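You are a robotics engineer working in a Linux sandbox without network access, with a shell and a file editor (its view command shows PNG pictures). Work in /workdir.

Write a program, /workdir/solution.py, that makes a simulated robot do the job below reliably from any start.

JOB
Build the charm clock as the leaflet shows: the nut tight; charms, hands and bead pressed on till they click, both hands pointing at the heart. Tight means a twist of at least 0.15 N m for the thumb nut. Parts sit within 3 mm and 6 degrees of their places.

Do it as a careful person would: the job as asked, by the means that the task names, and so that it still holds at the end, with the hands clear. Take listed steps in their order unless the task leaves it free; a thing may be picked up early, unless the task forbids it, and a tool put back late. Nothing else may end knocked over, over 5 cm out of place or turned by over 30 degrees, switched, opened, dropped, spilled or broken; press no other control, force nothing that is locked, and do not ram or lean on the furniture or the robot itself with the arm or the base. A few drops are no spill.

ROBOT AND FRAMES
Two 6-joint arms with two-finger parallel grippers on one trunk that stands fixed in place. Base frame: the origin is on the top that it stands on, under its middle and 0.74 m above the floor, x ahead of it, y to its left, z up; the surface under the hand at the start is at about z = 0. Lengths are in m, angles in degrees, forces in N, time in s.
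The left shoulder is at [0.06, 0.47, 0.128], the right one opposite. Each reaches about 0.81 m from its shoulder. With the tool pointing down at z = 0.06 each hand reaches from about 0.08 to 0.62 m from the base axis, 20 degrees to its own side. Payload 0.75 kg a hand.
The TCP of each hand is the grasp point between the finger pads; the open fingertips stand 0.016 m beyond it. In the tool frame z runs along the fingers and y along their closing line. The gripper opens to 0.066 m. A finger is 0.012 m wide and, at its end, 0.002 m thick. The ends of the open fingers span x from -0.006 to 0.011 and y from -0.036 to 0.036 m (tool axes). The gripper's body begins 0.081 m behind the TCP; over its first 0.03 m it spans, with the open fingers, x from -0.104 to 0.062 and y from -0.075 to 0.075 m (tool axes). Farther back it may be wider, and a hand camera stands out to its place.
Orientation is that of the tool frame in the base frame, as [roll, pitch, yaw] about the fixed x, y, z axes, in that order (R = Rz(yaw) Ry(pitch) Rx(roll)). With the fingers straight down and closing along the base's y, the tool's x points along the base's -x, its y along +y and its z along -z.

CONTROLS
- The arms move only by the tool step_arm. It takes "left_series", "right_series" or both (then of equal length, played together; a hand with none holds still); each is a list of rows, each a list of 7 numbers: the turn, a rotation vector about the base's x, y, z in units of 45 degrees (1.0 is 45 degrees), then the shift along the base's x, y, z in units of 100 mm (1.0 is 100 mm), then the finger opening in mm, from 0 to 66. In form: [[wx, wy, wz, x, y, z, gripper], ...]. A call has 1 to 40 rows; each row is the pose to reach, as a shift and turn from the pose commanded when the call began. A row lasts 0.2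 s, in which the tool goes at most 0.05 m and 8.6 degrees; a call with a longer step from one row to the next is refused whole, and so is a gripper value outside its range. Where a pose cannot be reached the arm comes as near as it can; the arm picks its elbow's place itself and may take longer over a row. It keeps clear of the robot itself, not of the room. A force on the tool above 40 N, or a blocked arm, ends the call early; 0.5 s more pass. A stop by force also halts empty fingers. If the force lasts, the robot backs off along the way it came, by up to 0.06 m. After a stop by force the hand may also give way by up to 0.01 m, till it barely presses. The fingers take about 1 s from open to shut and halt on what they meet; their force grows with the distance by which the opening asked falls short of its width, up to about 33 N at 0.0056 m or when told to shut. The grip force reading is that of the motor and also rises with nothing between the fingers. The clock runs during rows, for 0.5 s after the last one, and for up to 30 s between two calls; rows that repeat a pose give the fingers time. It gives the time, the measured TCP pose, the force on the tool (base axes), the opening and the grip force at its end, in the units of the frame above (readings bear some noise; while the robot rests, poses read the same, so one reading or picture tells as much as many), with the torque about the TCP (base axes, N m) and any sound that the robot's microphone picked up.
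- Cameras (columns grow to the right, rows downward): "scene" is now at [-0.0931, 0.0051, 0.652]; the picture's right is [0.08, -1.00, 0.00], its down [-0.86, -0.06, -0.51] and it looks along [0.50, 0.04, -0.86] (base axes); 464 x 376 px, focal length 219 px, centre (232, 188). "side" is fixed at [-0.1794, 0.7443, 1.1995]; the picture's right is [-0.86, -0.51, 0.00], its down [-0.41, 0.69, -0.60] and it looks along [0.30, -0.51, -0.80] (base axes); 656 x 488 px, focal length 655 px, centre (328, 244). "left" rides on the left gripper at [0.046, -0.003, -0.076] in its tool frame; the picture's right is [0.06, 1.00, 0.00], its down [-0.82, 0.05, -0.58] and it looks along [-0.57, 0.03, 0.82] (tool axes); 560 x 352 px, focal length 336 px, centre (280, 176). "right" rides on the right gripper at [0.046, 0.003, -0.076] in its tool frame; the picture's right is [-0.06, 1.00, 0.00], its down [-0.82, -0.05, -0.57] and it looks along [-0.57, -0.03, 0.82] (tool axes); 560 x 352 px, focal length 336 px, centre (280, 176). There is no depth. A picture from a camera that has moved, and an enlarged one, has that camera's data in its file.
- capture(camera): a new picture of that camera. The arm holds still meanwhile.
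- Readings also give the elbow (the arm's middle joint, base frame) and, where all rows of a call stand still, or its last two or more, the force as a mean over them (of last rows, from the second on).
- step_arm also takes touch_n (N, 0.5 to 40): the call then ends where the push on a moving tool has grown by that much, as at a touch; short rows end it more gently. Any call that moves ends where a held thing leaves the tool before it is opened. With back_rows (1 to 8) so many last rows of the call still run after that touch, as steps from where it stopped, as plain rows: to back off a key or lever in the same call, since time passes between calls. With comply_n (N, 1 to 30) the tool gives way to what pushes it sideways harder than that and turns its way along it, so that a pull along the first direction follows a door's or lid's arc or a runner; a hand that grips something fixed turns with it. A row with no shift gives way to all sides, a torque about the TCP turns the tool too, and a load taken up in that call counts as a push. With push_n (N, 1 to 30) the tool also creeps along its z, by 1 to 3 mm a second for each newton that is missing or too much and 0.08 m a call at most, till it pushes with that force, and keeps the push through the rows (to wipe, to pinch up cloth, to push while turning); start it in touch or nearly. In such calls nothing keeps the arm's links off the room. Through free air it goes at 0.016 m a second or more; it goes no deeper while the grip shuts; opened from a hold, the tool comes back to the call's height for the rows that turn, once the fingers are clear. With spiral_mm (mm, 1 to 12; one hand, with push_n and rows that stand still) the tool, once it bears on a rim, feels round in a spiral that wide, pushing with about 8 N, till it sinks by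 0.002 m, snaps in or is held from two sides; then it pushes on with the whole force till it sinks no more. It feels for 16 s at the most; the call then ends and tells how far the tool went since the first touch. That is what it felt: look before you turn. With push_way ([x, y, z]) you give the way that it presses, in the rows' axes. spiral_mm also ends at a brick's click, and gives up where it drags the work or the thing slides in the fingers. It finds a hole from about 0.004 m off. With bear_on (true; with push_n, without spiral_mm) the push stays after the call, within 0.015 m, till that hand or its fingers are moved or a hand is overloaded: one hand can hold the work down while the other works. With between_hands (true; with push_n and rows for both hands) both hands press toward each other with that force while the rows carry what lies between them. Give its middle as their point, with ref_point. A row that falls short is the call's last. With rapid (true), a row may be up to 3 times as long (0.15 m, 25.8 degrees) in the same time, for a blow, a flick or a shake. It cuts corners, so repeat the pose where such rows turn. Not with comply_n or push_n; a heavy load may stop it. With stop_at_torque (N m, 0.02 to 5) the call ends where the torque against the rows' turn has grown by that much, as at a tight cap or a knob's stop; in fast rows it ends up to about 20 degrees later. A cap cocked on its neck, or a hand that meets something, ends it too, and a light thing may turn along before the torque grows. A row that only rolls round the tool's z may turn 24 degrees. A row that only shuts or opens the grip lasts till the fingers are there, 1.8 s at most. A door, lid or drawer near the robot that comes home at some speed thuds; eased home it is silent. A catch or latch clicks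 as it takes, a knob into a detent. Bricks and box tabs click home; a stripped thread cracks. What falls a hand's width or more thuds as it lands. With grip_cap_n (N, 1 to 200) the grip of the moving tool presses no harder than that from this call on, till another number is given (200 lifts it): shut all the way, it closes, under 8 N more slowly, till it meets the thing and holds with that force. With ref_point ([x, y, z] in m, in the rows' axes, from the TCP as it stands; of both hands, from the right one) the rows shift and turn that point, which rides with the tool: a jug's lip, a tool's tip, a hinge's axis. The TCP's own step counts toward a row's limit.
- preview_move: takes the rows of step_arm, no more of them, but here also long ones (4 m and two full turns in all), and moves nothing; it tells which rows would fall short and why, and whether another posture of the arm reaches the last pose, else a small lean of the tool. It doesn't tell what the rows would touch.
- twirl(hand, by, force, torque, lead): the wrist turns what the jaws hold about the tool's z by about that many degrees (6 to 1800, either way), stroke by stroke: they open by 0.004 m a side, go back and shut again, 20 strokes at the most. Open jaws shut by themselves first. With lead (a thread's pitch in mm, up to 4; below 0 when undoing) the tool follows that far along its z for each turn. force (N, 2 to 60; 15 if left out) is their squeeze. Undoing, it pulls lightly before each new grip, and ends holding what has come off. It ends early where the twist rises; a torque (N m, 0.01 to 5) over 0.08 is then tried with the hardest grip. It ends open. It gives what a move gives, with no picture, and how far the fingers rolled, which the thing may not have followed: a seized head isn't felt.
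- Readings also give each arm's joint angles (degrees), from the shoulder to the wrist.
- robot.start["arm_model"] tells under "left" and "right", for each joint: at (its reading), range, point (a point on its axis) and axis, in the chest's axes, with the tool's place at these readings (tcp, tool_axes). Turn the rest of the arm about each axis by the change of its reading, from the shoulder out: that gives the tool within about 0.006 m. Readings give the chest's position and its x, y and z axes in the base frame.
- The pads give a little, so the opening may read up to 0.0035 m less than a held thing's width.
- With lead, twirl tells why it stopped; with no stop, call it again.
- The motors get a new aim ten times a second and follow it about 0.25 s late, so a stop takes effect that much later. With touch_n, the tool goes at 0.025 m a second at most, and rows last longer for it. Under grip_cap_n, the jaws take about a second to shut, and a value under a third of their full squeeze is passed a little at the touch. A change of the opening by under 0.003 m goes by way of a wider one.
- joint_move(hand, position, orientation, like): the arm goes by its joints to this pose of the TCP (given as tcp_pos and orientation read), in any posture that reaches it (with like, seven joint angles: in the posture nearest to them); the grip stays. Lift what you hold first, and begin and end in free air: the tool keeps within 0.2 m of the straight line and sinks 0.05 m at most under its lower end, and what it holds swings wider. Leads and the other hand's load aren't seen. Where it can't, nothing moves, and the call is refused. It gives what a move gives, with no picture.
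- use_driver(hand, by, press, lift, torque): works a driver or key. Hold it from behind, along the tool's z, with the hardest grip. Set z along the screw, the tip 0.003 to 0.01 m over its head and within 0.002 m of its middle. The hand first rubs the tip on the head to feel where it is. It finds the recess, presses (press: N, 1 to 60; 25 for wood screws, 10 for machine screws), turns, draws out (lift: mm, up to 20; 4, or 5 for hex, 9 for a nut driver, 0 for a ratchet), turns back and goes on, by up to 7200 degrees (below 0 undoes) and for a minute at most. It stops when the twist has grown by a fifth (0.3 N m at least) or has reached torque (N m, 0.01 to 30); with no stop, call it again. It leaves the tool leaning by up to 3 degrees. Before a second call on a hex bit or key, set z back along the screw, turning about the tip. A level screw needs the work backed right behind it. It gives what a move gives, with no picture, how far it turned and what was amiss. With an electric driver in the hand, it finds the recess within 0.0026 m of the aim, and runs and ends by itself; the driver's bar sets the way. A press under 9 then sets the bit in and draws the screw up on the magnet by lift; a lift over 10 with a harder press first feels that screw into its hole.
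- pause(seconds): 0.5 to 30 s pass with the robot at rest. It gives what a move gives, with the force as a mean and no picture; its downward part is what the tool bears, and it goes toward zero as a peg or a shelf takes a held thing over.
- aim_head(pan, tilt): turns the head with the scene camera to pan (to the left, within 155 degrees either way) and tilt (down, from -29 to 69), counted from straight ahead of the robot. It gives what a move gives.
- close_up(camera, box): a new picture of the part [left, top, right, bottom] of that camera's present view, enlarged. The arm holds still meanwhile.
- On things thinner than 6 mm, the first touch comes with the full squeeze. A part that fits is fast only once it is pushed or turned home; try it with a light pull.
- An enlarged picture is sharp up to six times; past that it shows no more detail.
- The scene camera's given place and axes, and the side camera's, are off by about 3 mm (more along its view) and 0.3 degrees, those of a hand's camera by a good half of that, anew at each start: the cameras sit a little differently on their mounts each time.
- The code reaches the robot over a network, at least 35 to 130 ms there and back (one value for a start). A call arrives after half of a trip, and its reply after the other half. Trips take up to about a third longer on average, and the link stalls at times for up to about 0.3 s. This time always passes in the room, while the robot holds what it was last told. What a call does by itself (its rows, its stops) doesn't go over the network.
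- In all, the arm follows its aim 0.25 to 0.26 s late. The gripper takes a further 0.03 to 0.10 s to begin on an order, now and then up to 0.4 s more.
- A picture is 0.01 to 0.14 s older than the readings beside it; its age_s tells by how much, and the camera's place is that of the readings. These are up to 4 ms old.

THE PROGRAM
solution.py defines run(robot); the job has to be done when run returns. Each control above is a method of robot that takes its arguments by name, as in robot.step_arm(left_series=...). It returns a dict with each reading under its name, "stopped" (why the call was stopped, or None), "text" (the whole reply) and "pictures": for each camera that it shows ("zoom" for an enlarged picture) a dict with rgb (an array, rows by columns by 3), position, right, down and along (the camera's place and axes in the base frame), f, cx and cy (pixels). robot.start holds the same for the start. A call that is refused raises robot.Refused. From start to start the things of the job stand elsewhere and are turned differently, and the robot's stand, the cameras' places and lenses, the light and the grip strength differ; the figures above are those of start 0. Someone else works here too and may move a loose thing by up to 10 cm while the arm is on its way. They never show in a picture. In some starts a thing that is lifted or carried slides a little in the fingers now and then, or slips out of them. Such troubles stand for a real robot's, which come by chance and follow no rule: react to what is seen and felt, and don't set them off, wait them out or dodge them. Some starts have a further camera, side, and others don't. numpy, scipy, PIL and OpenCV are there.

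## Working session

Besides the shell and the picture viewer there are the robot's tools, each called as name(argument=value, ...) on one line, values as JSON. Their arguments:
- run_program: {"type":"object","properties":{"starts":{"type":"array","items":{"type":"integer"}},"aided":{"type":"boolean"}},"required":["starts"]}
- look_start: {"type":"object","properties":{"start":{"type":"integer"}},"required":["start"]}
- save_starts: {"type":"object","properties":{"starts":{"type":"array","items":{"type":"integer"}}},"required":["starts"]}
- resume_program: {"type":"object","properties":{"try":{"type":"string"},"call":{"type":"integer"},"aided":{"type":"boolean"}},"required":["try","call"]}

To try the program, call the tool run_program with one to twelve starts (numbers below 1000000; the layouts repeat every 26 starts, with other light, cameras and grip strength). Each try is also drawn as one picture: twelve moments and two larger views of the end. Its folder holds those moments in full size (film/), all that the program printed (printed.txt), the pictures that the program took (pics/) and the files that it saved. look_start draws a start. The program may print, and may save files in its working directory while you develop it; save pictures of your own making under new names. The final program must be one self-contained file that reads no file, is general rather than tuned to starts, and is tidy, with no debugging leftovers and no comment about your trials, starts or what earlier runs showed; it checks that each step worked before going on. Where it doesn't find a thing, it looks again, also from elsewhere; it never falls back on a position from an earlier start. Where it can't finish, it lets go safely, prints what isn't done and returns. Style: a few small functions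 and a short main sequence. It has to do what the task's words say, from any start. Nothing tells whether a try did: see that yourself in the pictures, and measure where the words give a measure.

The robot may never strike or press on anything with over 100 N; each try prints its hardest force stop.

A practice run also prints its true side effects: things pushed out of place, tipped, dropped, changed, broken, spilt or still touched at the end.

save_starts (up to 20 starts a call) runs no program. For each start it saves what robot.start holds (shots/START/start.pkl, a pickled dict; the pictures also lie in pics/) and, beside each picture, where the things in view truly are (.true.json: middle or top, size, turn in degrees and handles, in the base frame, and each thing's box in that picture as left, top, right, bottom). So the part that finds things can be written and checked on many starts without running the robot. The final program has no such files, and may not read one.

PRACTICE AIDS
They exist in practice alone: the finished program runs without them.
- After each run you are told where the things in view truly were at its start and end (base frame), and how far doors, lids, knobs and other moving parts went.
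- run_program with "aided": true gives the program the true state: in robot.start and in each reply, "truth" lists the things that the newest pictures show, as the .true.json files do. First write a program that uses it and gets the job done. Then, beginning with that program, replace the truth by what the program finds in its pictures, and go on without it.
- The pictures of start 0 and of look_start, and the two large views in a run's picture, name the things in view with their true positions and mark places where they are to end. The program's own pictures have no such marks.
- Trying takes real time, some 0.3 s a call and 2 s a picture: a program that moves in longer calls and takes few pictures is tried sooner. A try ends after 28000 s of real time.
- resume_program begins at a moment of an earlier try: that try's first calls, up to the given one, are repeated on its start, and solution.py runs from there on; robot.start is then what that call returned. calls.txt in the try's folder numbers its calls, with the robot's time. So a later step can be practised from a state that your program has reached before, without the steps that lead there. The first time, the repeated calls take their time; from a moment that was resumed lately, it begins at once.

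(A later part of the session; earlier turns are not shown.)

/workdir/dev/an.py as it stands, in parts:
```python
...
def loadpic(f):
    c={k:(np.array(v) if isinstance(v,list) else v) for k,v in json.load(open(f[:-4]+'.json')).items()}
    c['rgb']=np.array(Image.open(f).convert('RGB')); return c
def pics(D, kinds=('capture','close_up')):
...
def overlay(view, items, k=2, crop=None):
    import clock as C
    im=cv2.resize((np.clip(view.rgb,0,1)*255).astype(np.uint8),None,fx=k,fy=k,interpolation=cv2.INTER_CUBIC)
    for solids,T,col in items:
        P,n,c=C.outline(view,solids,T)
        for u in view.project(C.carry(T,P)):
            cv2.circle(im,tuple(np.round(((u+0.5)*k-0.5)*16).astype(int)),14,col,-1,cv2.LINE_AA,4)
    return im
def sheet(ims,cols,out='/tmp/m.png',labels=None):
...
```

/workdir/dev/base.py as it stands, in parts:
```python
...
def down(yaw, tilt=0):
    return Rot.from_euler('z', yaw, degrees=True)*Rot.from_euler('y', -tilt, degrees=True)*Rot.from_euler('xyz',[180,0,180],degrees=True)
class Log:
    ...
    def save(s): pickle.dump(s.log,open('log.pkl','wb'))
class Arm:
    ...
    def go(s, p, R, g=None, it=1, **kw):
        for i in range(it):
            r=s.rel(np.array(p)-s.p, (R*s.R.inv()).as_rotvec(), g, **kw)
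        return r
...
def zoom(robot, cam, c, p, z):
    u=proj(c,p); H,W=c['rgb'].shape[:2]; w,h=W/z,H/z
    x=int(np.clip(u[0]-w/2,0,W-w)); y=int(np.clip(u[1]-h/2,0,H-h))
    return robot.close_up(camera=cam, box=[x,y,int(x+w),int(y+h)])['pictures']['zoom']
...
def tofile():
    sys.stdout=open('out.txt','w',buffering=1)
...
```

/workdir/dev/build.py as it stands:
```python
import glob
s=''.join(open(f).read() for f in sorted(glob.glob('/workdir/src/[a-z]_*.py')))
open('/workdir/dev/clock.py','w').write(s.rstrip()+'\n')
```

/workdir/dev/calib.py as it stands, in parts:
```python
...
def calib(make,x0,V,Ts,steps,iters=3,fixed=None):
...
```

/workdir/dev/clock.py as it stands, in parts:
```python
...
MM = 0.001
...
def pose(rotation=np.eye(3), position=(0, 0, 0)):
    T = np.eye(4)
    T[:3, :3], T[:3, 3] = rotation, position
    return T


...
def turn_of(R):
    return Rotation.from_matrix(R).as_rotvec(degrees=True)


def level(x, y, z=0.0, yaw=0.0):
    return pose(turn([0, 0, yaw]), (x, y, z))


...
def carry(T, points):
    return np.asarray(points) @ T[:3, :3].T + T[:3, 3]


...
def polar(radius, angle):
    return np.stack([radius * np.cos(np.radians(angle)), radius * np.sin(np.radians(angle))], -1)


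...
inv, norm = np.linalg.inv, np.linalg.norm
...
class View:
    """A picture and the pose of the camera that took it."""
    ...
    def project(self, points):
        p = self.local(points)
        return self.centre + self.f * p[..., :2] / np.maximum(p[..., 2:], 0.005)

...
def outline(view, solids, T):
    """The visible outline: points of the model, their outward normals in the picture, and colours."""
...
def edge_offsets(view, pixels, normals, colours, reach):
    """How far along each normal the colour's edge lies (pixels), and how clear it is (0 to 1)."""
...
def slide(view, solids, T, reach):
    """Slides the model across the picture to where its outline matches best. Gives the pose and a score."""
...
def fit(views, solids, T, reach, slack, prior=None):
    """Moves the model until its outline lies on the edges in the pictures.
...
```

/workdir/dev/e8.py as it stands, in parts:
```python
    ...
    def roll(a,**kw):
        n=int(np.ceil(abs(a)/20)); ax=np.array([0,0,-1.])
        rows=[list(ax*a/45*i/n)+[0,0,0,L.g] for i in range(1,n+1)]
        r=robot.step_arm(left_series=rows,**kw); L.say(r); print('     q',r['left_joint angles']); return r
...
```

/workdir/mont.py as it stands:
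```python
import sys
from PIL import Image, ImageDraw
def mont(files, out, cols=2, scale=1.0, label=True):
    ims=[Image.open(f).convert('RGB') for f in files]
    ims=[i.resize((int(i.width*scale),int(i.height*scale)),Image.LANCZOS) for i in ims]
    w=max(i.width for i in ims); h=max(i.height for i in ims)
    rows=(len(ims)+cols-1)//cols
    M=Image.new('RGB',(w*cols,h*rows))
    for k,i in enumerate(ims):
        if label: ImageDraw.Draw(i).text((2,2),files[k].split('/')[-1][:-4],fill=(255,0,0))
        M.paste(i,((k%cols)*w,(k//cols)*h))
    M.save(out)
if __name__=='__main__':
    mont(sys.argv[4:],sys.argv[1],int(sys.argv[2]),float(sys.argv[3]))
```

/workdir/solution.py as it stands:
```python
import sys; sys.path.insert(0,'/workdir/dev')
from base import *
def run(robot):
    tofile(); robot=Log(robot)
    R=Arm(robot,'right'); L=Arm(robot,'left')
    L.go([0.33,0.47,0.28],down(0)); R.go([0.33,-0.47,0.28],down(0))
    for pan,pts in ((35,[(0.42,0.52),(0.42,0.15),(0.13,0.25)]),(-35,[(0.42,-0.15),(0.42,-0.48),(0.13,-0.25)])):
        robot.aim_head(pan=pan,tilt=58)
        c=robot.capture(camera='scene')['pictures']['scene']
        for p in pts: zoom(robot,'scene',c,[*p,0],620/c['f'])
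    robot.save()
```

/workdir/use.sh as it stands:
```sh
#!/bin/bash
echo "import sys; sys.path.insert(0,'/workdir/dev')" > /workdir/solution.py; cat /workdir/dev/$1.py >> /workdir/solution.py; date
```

View /tmp/m.png

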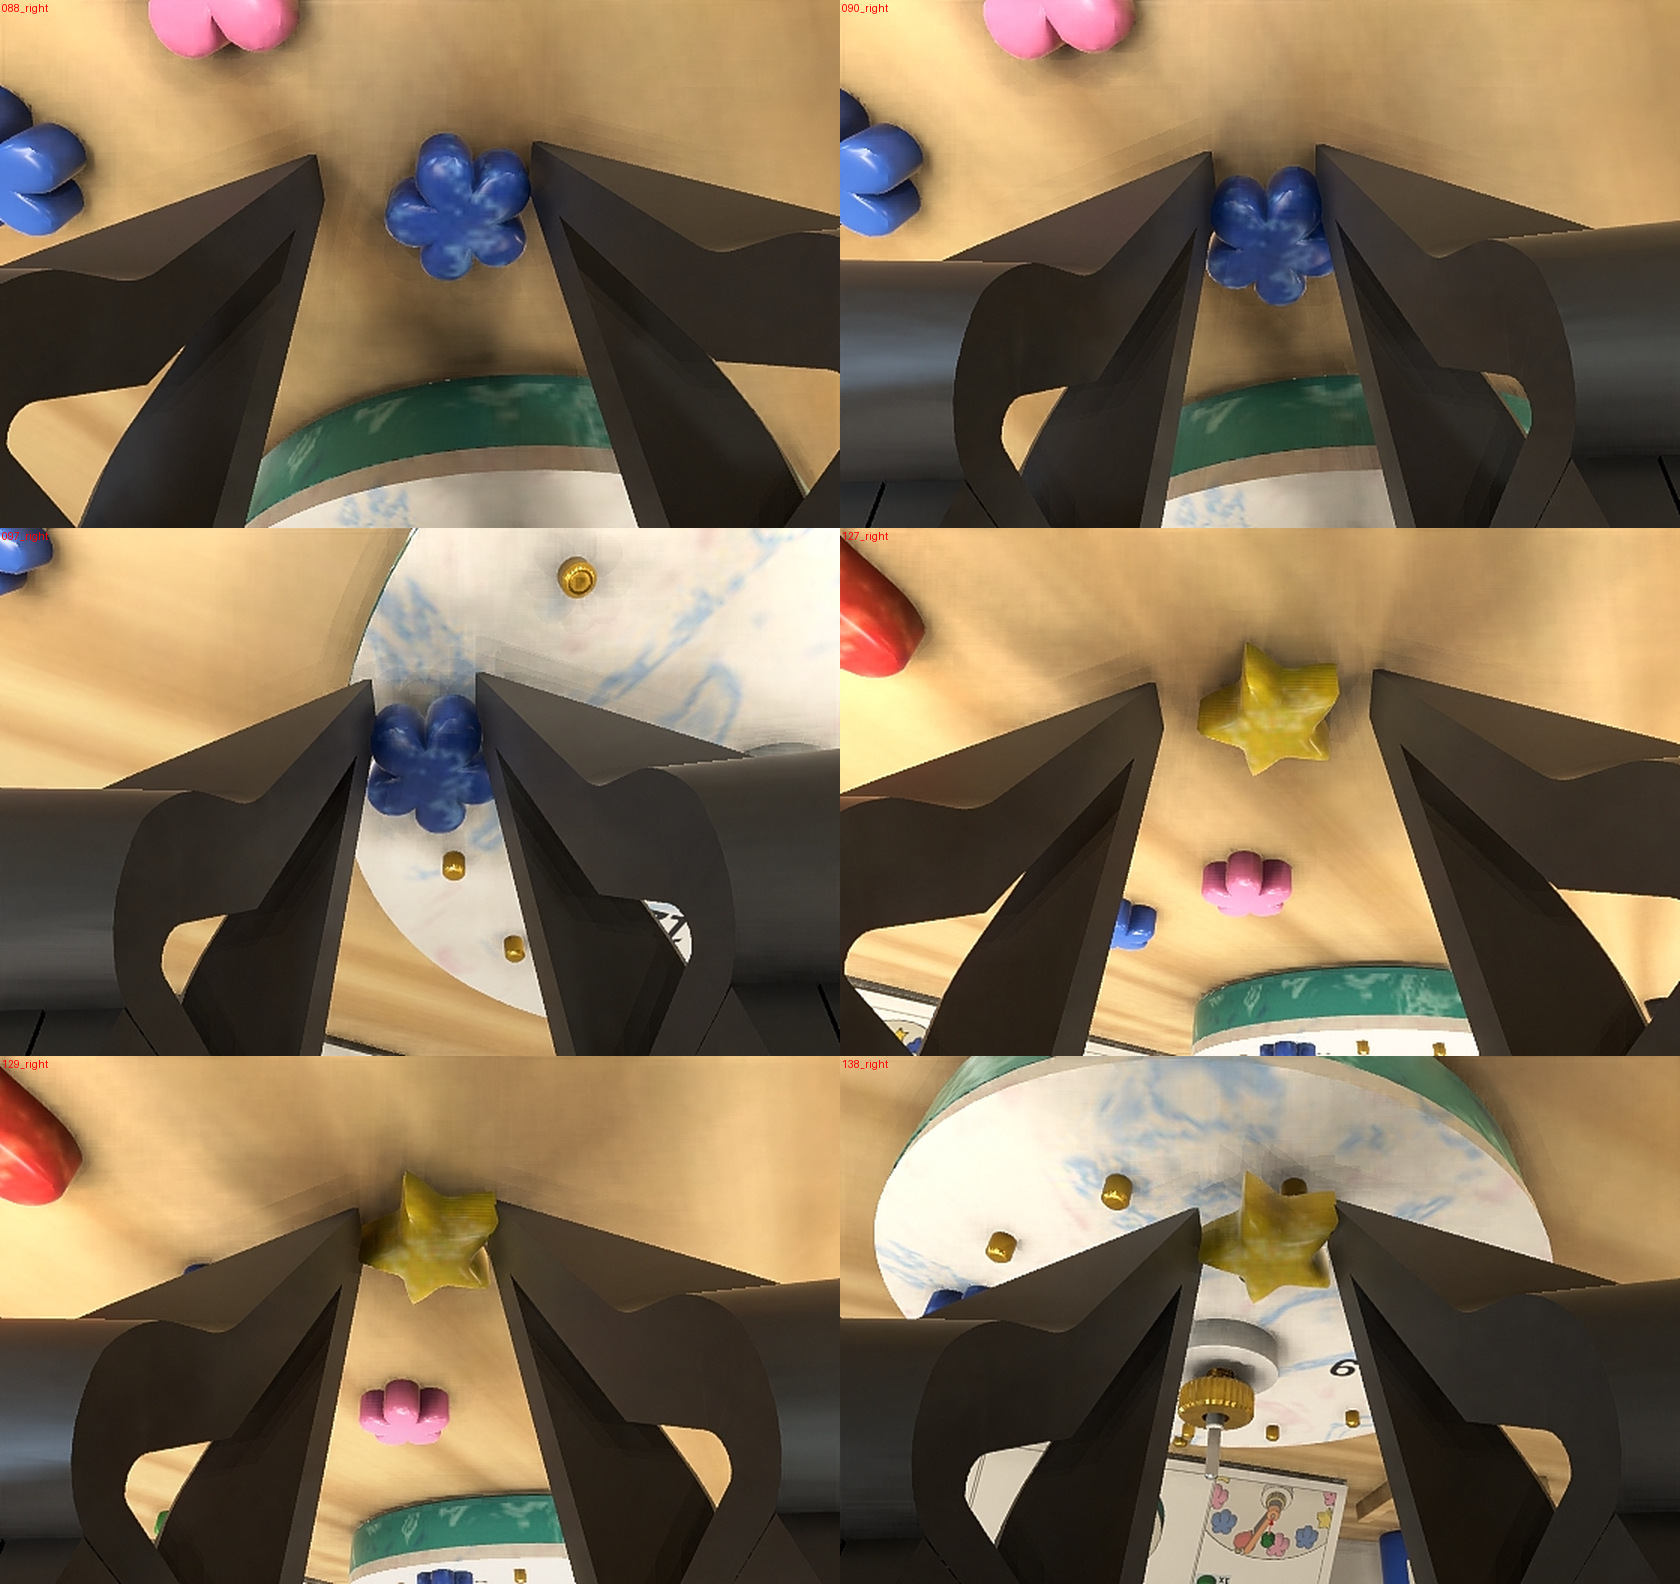

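```bash
cd /workdir && cat > src/b_models.py <<'E'
# ---------------------------------------------------------------- shapes of the parts

class Solid:
    """A body spanned by rings of points, anticlockwise and from the bottom up."""

    def __init__(self, colour, rings, convex=True, spacing=1.0):
        self.colour, self.rings, self.convex = colour, rings, convex
        self.middle = rings.mean((0, 1))
        ahead = np.roll(rings, -1, 1)
        sides = np.cross(ahead[:-1] - rings[1:], ahead[1:] - rings[:-1])
        lid = np.cross(rings[:1], ahead[:1]).sum(1, keepdims=True) + 0 * rings[:1]
        faces = np.concatenate([-lid, sides, lid])
        faces /= norm(faces, axis=-1, keepdims=True)
        start, end, one, other = (np.concatenate(pair).reshape(-1, 3) for pair in (
            (rings, rings[:-1]), (ahead, rings[1:]), (faces[:-1], faces[1:-1]), (faces[1:], np.roll(faces[1:-1], 1, 1))))
        counts = np.maximum(1, np.round(norm(end - start, axis=1) / (spacing * MM))).astype(int)
        edge = np.repeat(np.arange(len(counts)), counts)
        share = np.concatenate([(np.arange(n) + 0.5) / n for n in counts])[:, None]
        self.points = start[edge] + (end - start)[edge] * share
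        self.along = ((end - start) / norm(end - start, axis=1, keepdims=True))[edge]
        self.faces = one[edge], other[edge]

    def rim(self, eye):
        """The points where the surface turns away from the eye, with their tangents and normals."""
        one, other = self.faces
        sight = eye - self.points
        keep = np.sum(one * sight, 1) * np.sum(other * sight, 1) < 0
        return self.points[keep], self.along[keep], (one + other)[keep]

    def at(self, T):
        return Solid(self.colour, carry(T, self.rings), self.convex)


def prism(colour, shape, levels, convex=True, spacing=1.0):
    """A flat shape (mm) drawn upward through levels of (height in mm, scale)."""
    return Solid(colour, np.array([np.c_[shape * s, np.full(len(shape), z)] for z, s in levels]) * MM, convex, spacing)


def disc(radius, sides=32):
    return polar(radius, np.arange(sides) * 360 / sides)


def box(x0, x1, y0, y1):
    return np.array([[x0, y0], [x1, y0], [x1, y1], [x0, y1]], float)


def mirrored(half):
    """The shape whose upper half, from the +x axis round to the -x axis, is given."""
    half = np.array(half, float)
    return np.vstack([half, half[-2:0:-1] * [1, -1]])


def five_fold(angles, radii):
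    """The shape with these radii from a tip (0 degrees) to the next valley (36 degrees)."""
    angles, radii = np.r_[angles, 72 - np.array(angles[-2:0:-1])], np.r_[radii, radii[-2:0:-1]]
    return np.vstack([polar(radii, angles + 72 * k) for k in range(5)])


E
python3 dev/build.py; cat > /tmp/c3.py <<'E'
import sys; sys.path.insert(0,'/workdir/dev')
from calib import *
def tcp(s,h): return pose(Rot.from_euler('xyz',s[h+'_orientation'],degrees=True).as_matrix(),s[h+'_tcp_pos'])
items=[]
for k in range(0,26):
    s=pickle.load(open(f'/workdir/shots/{k}/start.pkl','rb'))
    for h in ('left','right'):
        items.append((View(s['pictures'][h],inv(tcp(s,h))),s[h+'_width'],h,k))
n0=len(items)
for c in pics('/workdir/runs/015_start0'):
    if c['cam']=='right' and c['state']['right_grasp_force']<2: items.append((View(c,inv(tcp(c['state'],'right'))),c['state']['right_width'],'right',0))
print(len(items), [round(i[1],4) for i in items[n0:]])
def fingers(w,xa=8,xb=-1,t=1.5,xa2=15,xb2=-15,t2=22,zt=16):
    out=[]
    for side in (1,-1):
        rings=[np.c_[box(b,a,*sorted([side*w*500,side*(w*500+tt)])),np.full(4,z)] for a,b,tt,z in ((xa2,xb2,t2,-24),(xa,xb,t,zt))]
        out.append(Solid('black',np.array(rings)*MM))
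    return out
ims=[]
for v,w,h,k in items[:2]+items[n0:n0+2]:
    ims.append(overlay(v,[(fingers(w),np.eye(4),(255,0,0))],k=1.5))
sheet(ims,2)
pickle.dump(items,open('/tmp/fi.pkl','wb'))
E
python3 /tmp/c3.py
```

```text
58 [0.0419, 0.0364, 0.0422, 0.0362, 0.0418, 0.0365]
```

View /tmp/m.png

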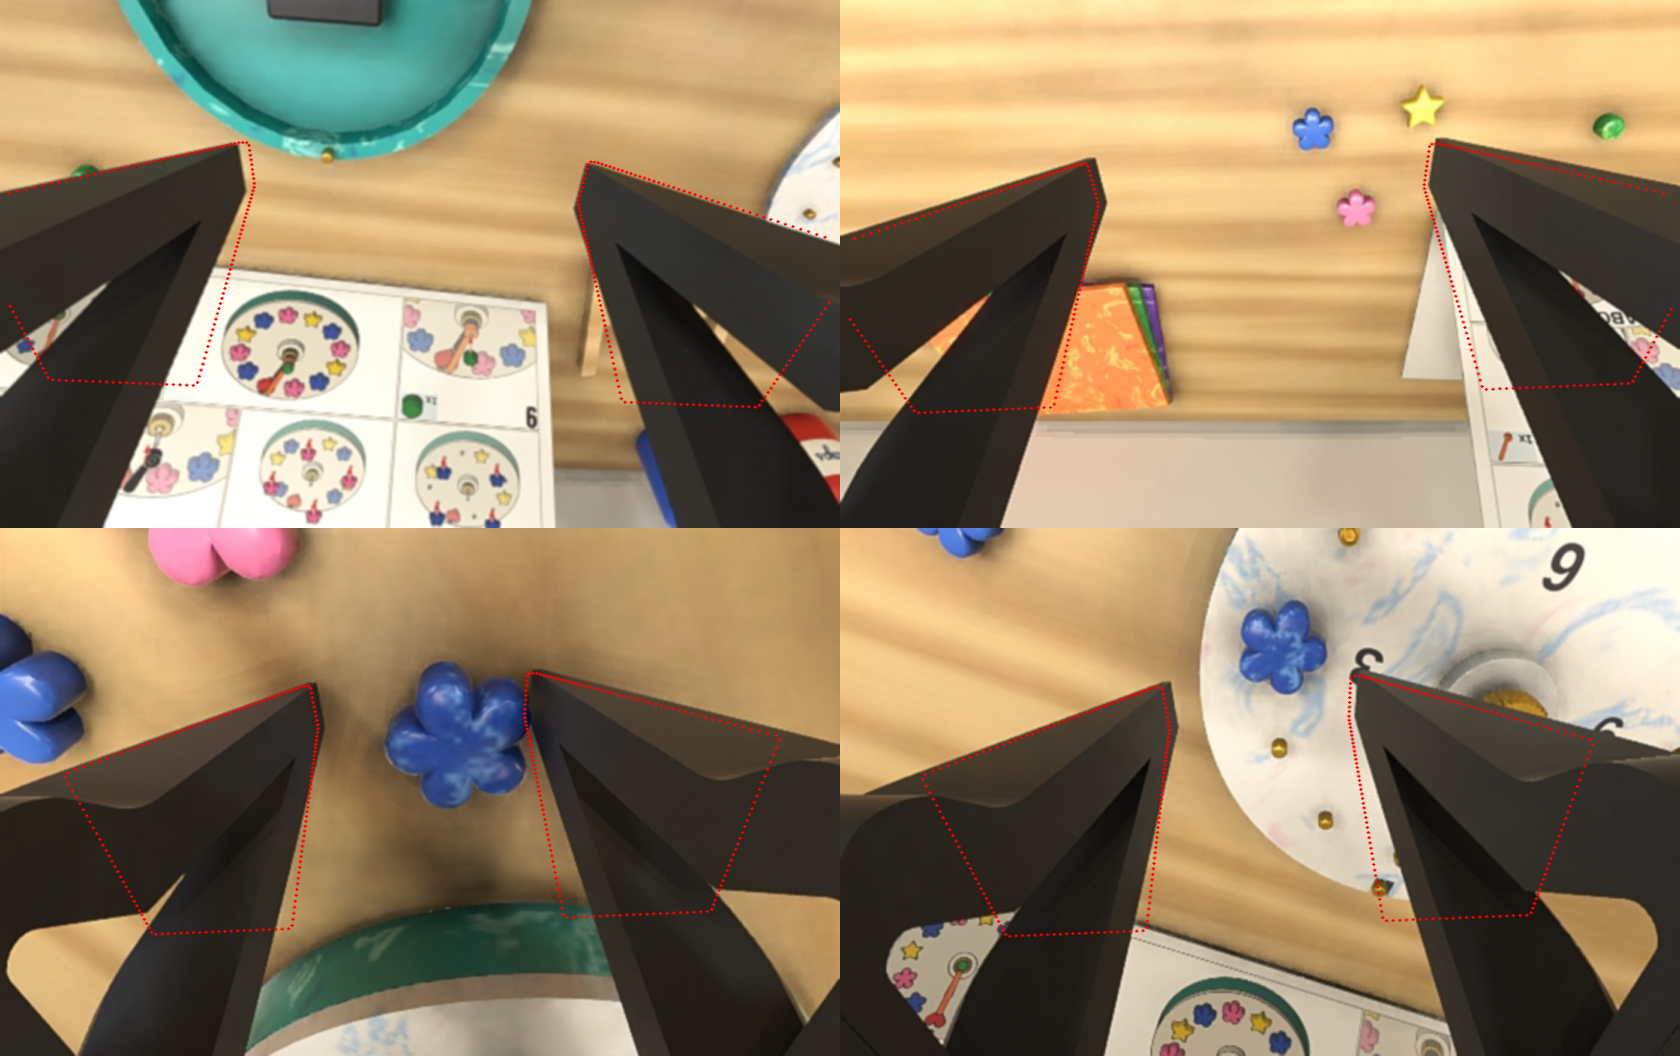

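```bash
cd /workdir && cat > /tmp/c4.py <<'E'
import sys; sys.path.insert(0,'/workdir/dev')
from calib import *
items=pickle.load(open('/tmp/fi.pkl','rb'))
def fingers(w,xa=8,xb=-1,t=1.5,xa2=18,xb2=-8,t2=32,zt=16,lean=0):
    out=[]
    for side in (1,-1):
        rings=[np.c_[box(b,a,*sorted([side*(w*500+l),side*(w*500+tt)])),np.full(4,z)] for a,b,tt,z,l in ((xa2,xb2,t2,-44,lean),(xa,xb,t,zt,0))]
        out.append(Solid('black',np.array(rings)*MM))
    return out
x=np.array([8,-1,1.5,18,-8,32,16,0.]); Ts=[np.eye(4) for _ in items]
items=items[:30]+items[52:]; Ts=Ts[:len(items)]
for it in range(4):
    data=[]
    for k,(v,w,h,s) in enumerate(items):
        S=fingers(w,*x)
        Ts[k],sh=fit([v],S,Ts[k],0.003,[.002,.002,.002,.1,.1,.1],prior=np.eye(4))
        P,n,c=outline(v,S,Ts[k]); keep=P[:,2]>-0.025; P,n,c=P[keep],n[keep],c[keep]
        u=v.project(carry(Ts[k],P)); o,cl=edge_offsets(v,u,n,c,10 if it<2 else 4)
        allP=np.vstack([s.points for s in S]); 
        R=np.vstack([s.rings.reshape(-1,3) for s in S])
        # barycentric along edges
        W=np.zeros((len(P),16))
        for i,p in enumerate(P):
            best=(9,)
            for a in range(16):
                for b in range(a+1,16):
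                    d=R[b]-R[a]; tt=np.clip((p-R[a])@d/(d@d),0,1); e=norm(R[a]+tt*d-p)
                    if e<best[0]: best=(e,a,b,tt)
                    if e<1e-7: break
                if best[0]<1e-7: break
            W[i,best[1]]=1-best[3]; W[i,best[2]]=best[3]
        data.append((W,n,u+n*o[:,None],cl))
    def res(y):
        out=[]; cache={}
        for k,(W,n,tg,cl) in enumerate(data):
            v,w=items[k][:2]; d=y[8+3*k:][:3]
            w=round(w,4)
            if w not in cache: cache[w]=np.vstack([s.rings.reshape(-1,3) for s in fingers(w,*y[:8])])
            out.append(np.sum((v.project(W@cache[w]+d*MM)-tg)*n,1)*cl); out.append(d/3)
        return np.concatenate(out)
    from scipy.sparse import lil_matrix
    y0=np.r_[x,np.concatenate([T[:3,3]*1000 for T in Ts])]
    sp=lil_matrix((len(res(y0)),len(y0))); sp[:,:8]=1; r=0
    for k,d in enumerate(data): m=len(d[0])+3; sp[r:r+m,8+3*k:11+3*k]=1; r+=m
    s=least_squares(res,y0,loss='soft_l1',f_scale=0.6,max_nfev=15,jac_sparsity=sp)
    x=s.x[:8]; D=s.x[8:].reshape(-1,3); Ts=[pose(position=d*MM) for d in D]
    print(x.round(2),np.median(np.abs(s.fun)),D[:30].mean(0),D[:30].std(0))
print(D[[1,-6,-5,-4,-3,-2,-1]])
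sheet([overlay(items[k][0],[(fingers(items[k][1],*x),Ts[k],(255,0,0))],k=1.4) for k in (0,5,30,31)],2)
E
timeout 550 python3 /tmp/c4.py
```

```text
[  8.02  -1.49   2.07  19.98 -19.    28.47  15.95   4.13] 0.18454834546689158 [-0.0269 -0.1557  0.4105] [1.2977 0.8213 2.4429]
[  8.27  -1.63   1.72  20.41 -22.2   26.94  15.63   5.48] 0.1596372561356123 [-0.1099 -0.1549  0.7433] [1.3247 0.8122 2.4423]
[  8.27  -1.67   1.68  20.38 -22.43  27.07  15.66   5.57] 0.15762170894578514 [-0.0936 -0.1536  0.7096] [1.3229 0.8143 2.4236]
[  8.27  -1.68   1.67  20.36 -22.42  27.1   15.64   5.57] 0.15848932260112036 [-0.0901 -0.1538  0.7289] [1.3234 0.8139 2.4275]
[[ 0.1854  1.238   1.8854]
 [-0.1424  0.9891  1.6323]
 [-0.0553  1.409   2.1204]
 [ 0.3515  0.9098  1.4376]
 [ 0.3024  1.6304  1.5132]
 [ 0.5094  1.2039  1.0363]
 [-0.2755  1.6824  1.9056]]
```

View /tmp/m.png

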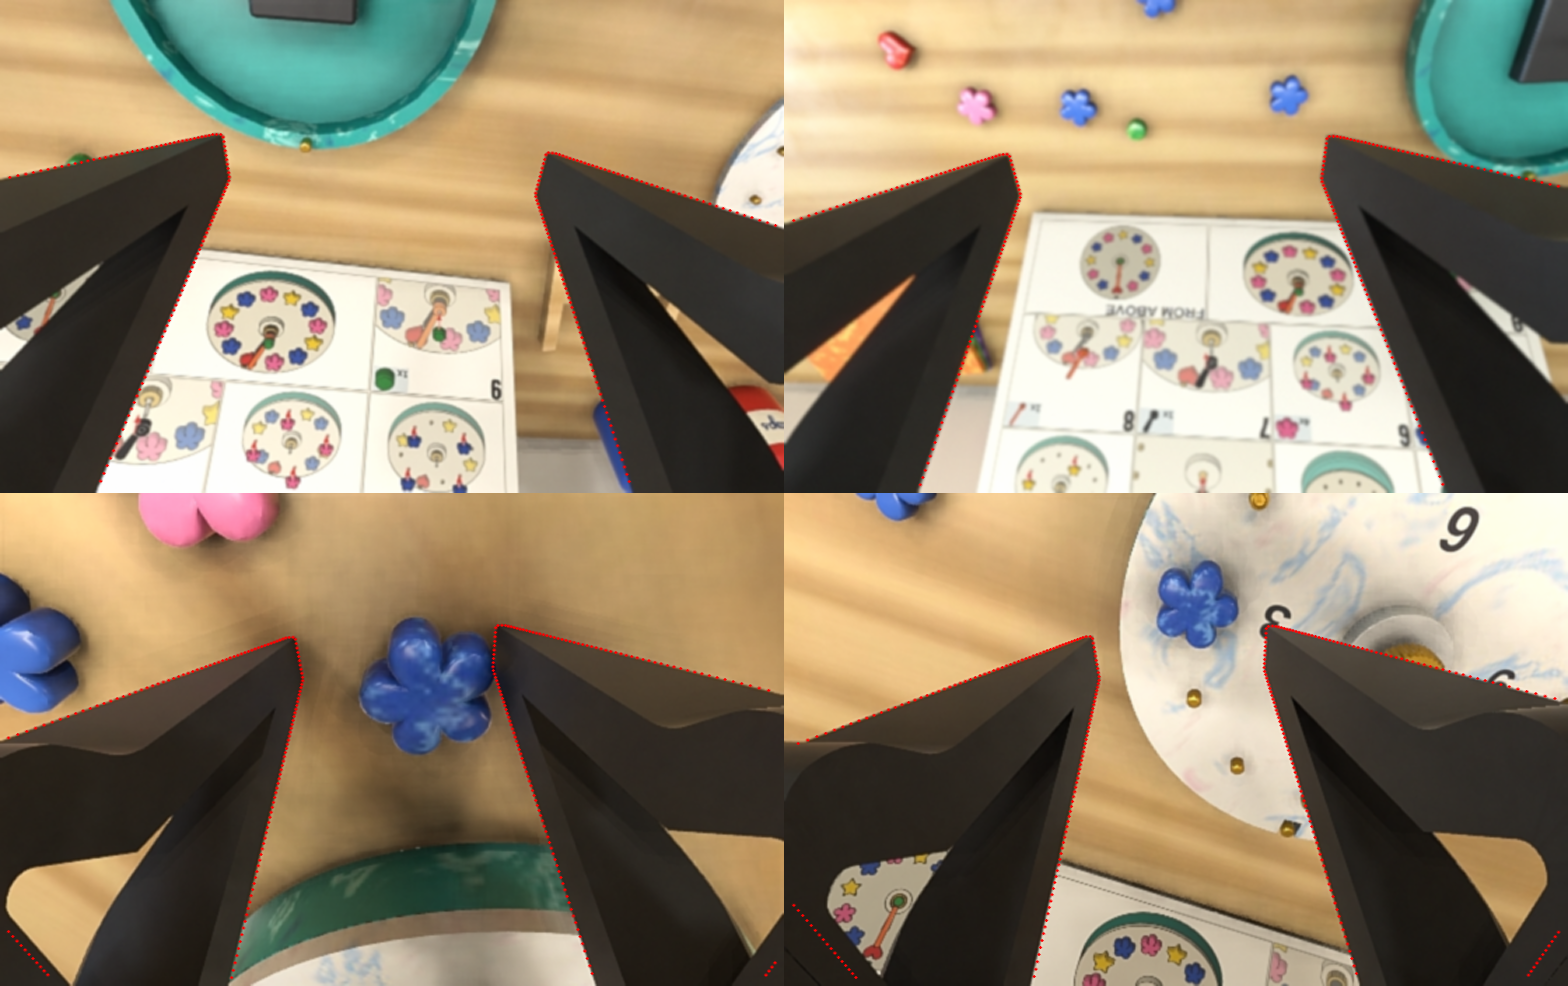

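```bash
cd /workdir && cat > /tmp/c5.py <<'E'
import sys; sys.path.insert(0,'/workdir/dev')
from calib import *
D='/workdir/runs/009_start0/pics/'
def views(fs): return [View(loadpic(D+f+'_zoom.png')) for f in fs]
def hand(col):
    def f(L,w0,w1,a,t,z0,r):
        blade=np.vstack([[5,-w0],[L-a,0]+polar(1,np.arange(-90,91,30))*[a,w1],[5,w0]])
        return [prism(col,blade,[(z0,1),(t,1)]),prism(col,disc(r),[(0.3,1),(9,1)])]
    return f
def heart(a,b,c,d,e,f,g,h,i,h1,s2):
    half=np.array([[a,0],[b,3.2],[c,6.6],[d,9.9],[5.2,e],[1.9,f],[-2.8,g],[-7.1,h],[-11.3,i],[-13.4,0]])
    return [prism('red',mirrored(half),[(0,1),(h1,1),(h1+1.2,.95),(12,s2)],convex=False,spacing=0.7)]
ims=[]
for make,x0,steps,fs,p,yaw in [(hand('black'),[46,2.7,5.3,5,2.4,0,8],[1,1,1,1,1,.01,.01],['040','044'],(.172,.072),100),
   (hand('orange'),[70,2.5,4.3,4,2.4,0,8],[1,1,1,1,1,.01,.01],['054','057'],(.147,.24),84),
   (heart,[4.8,8.1,9.1,8.1,12.5,13.1,10.8,6.,1.7,8.8,.7],[1,1,1,1,1,.01,1,1,1,1,.1],['018','022'],(.281,-.312),33)]:
    V=views(fs); S=make(*x0); Ts=[]
    for v in V:
        T,sc=slide(v,S,level(*p,0,yaw),0.02)
        for i in range(2): T,sh=fit([v],S,T,0.003,[.02,.02,.02,3,3,10])
        Ts.append(T); print(sc,sh,T[:3,3],turn_of(T[:3,:3]))
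    x=calib(make,x0,V,Ts,np.array(steps,float)/3,iters=4)
    for v,T in zip(V,Ts):
        ims.append(overlay(v,[(make(*x),T,(255,0,255) if make is not heart else (0,0,255))],k=1.4))
sheet(ims,2)
E
python3 /tmp/c5.py
```

```text
0.49789702892303467 0.6728395061728395 [0.1637 0.0742 0.0062] [ 1.6105  4.0404 98.6042]
0.9744141101837158 0.9936708860759493 [ 0.1797  0.0802 -0.0013] [  0.0126  -2.0964 100.5189]
[46.01  2.71  5.49  4.85  2.23  0.    8.  ] 0.16929351785439387
[46.    2.71  5.54  4.87  2.21 -0.    8.  ] 0.17007349529005247
[45.98  2.71  5.55  4.86  2.21 -0.    8.  ] 0.17382849123041702
[45.97  2.71  5.56  4.82  2.2  -0.    8.  ] 0.1767504523237818
0.9523220062255859 0.8571428571428571 [0.1369 0.2392 0.0037] [-1.0569  4.2845 83.9362]
0.9336296319961548 0.9206349206349206 [ 0.1439  0.2459 -0.0061] [ 0.3692  0.9542 81.8305]
[70.34  2.5   4.03  4.03  2.4  -0.    8.  ] 0.2517224058851525
[70.96  2.48  3.91  4.04  2.39 -0.    8.  ] 0.22920339572767934
[71.23  2.47  3.84  4.04  2.46 -0.    8.  ] 0.20949862236353514
[71.26  2.46  3.82  4.01  2.48 -0.    8.  ] 0.22036205712699453
0.9235380291938782 1.0 [ 0.2776 -0.3022  0.0029] [ 0.6556 -0.318  31.8065]
0.9652026295661926 0.7887323943661971 [ 0.2852 -0.31    0.0061] [ 1.4164 -0.5284 31.5031]
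[ 4.75  8.07  9.07  8.05 12.51 13.1  10.87  6.05  1.66  8.7   0.64] 0.32897768792024157
[ 4.74  8.08  9.07  8.05 12.52 13.1  10.87  6.06  1.64  8.71  0.56] 0.33421756054900303
[ 4.73  8.08  9.06  8.05 12.5  13.1  10.9   6.09  1.61  8.68  0.55] 0.33807132872206835
[ 4.68  8.13  9.12  8.18 12.58 13.1  10.87  6.08  1.61  8.66  0.52] 0.3175077626162968
```

View /tmp/m.png

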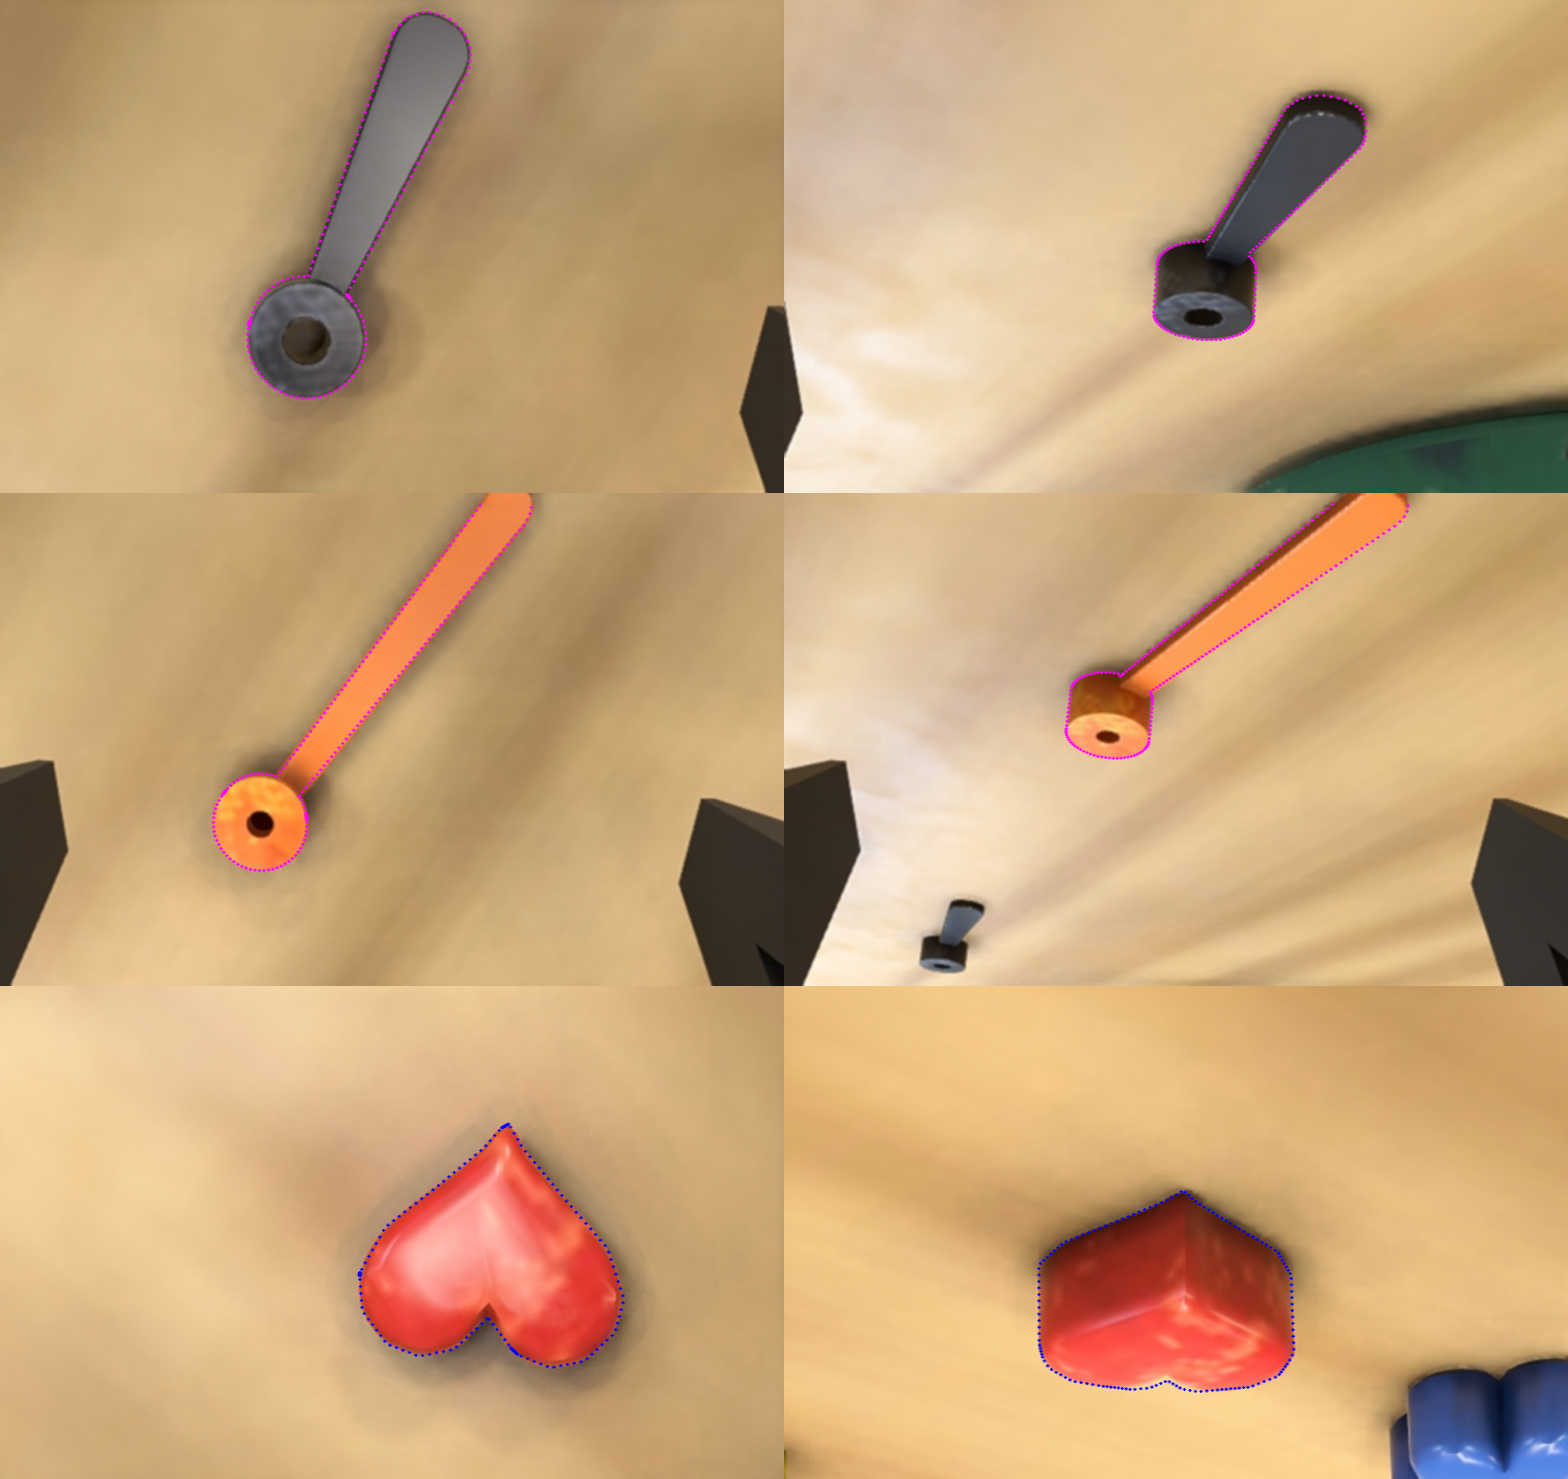

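```bash
cd /workdir && ls runs/016_start33/pics | grep png | tr '\n' ' '; python3 mont.py /tmp/m.png 3 1.15 runs/016_start33/pics/*_zoom.png runs/016_start44/pics/*_zoom.png
```

```text
000_left.png 000_right.png 000_scene.png 000_side.png 005_scene.png 006_zoom.png 007_zoom.png 008_zoom.png 010_scene.png 011_zoom.png 012_zoom.png 013_zoom.png 
```

View /tmp/m.png

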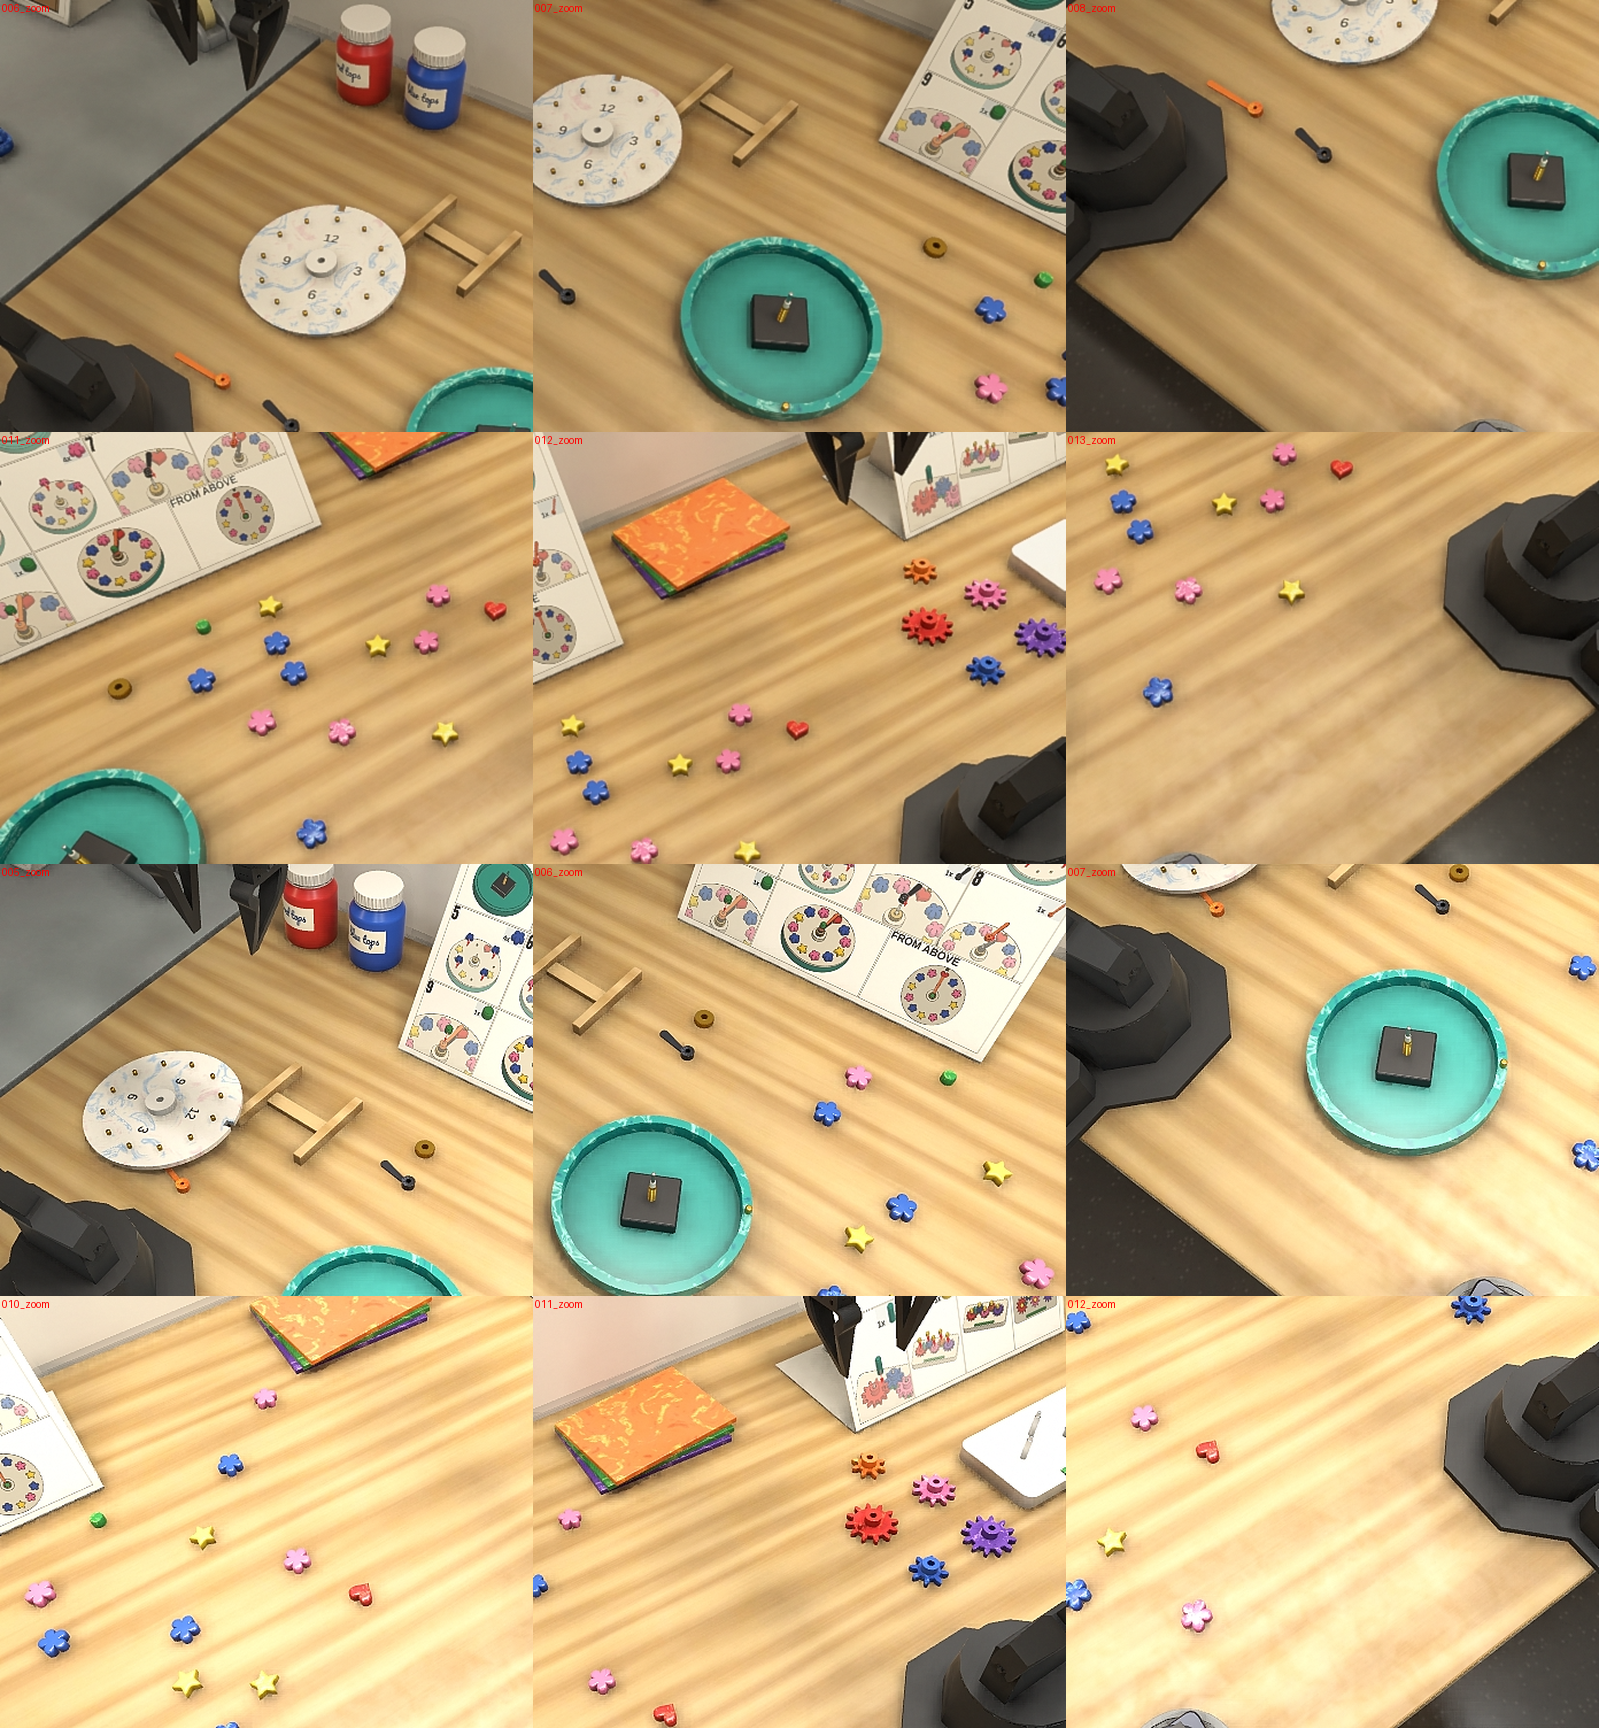

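```bash
cd /workdir && cat > dev/e11.py <<'E'
from base import *
def run(robot):
    tofile(); robot=Log(robot)
    R=Arm(robot,'right'); L=Arm(robot,'left')
    L.go([0.33,0.47,0.28],down(0)); R.go([0.33,-0.47,0.28],down(0))
    for pan,pts in ((35,[(0.42,0.52),(0.42,0.15),(0.13,0.25)]),(-35,[(0.42,-0.15),(0.42,-0.48),(0.13,-0.25)])):
        robot.aim_head(pan=pan,tilt=58)
        r=robot.capture(camera='scene'); c=r['pictures']['scene']
        for p in pts: zoom(robot,'scene',c,[*p,0],620/c['f'])
        if pan>0:
            for t in r['truth']:
                if t['name'] in ('clock case','clock dial'): zoom(robot,'scene',c,t['centre'],1050/c['f'])
    robot.aim_head(pan=0,tilt=42); c=robot.capture(camera='scene')['pictures']['scene']
    zoom(robot,'scene',c,[0.6,0.05,0.06],700/c['f'])
    robot.save()
E
./use.sh e11
```

```text
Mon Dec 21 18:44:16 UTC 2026
```

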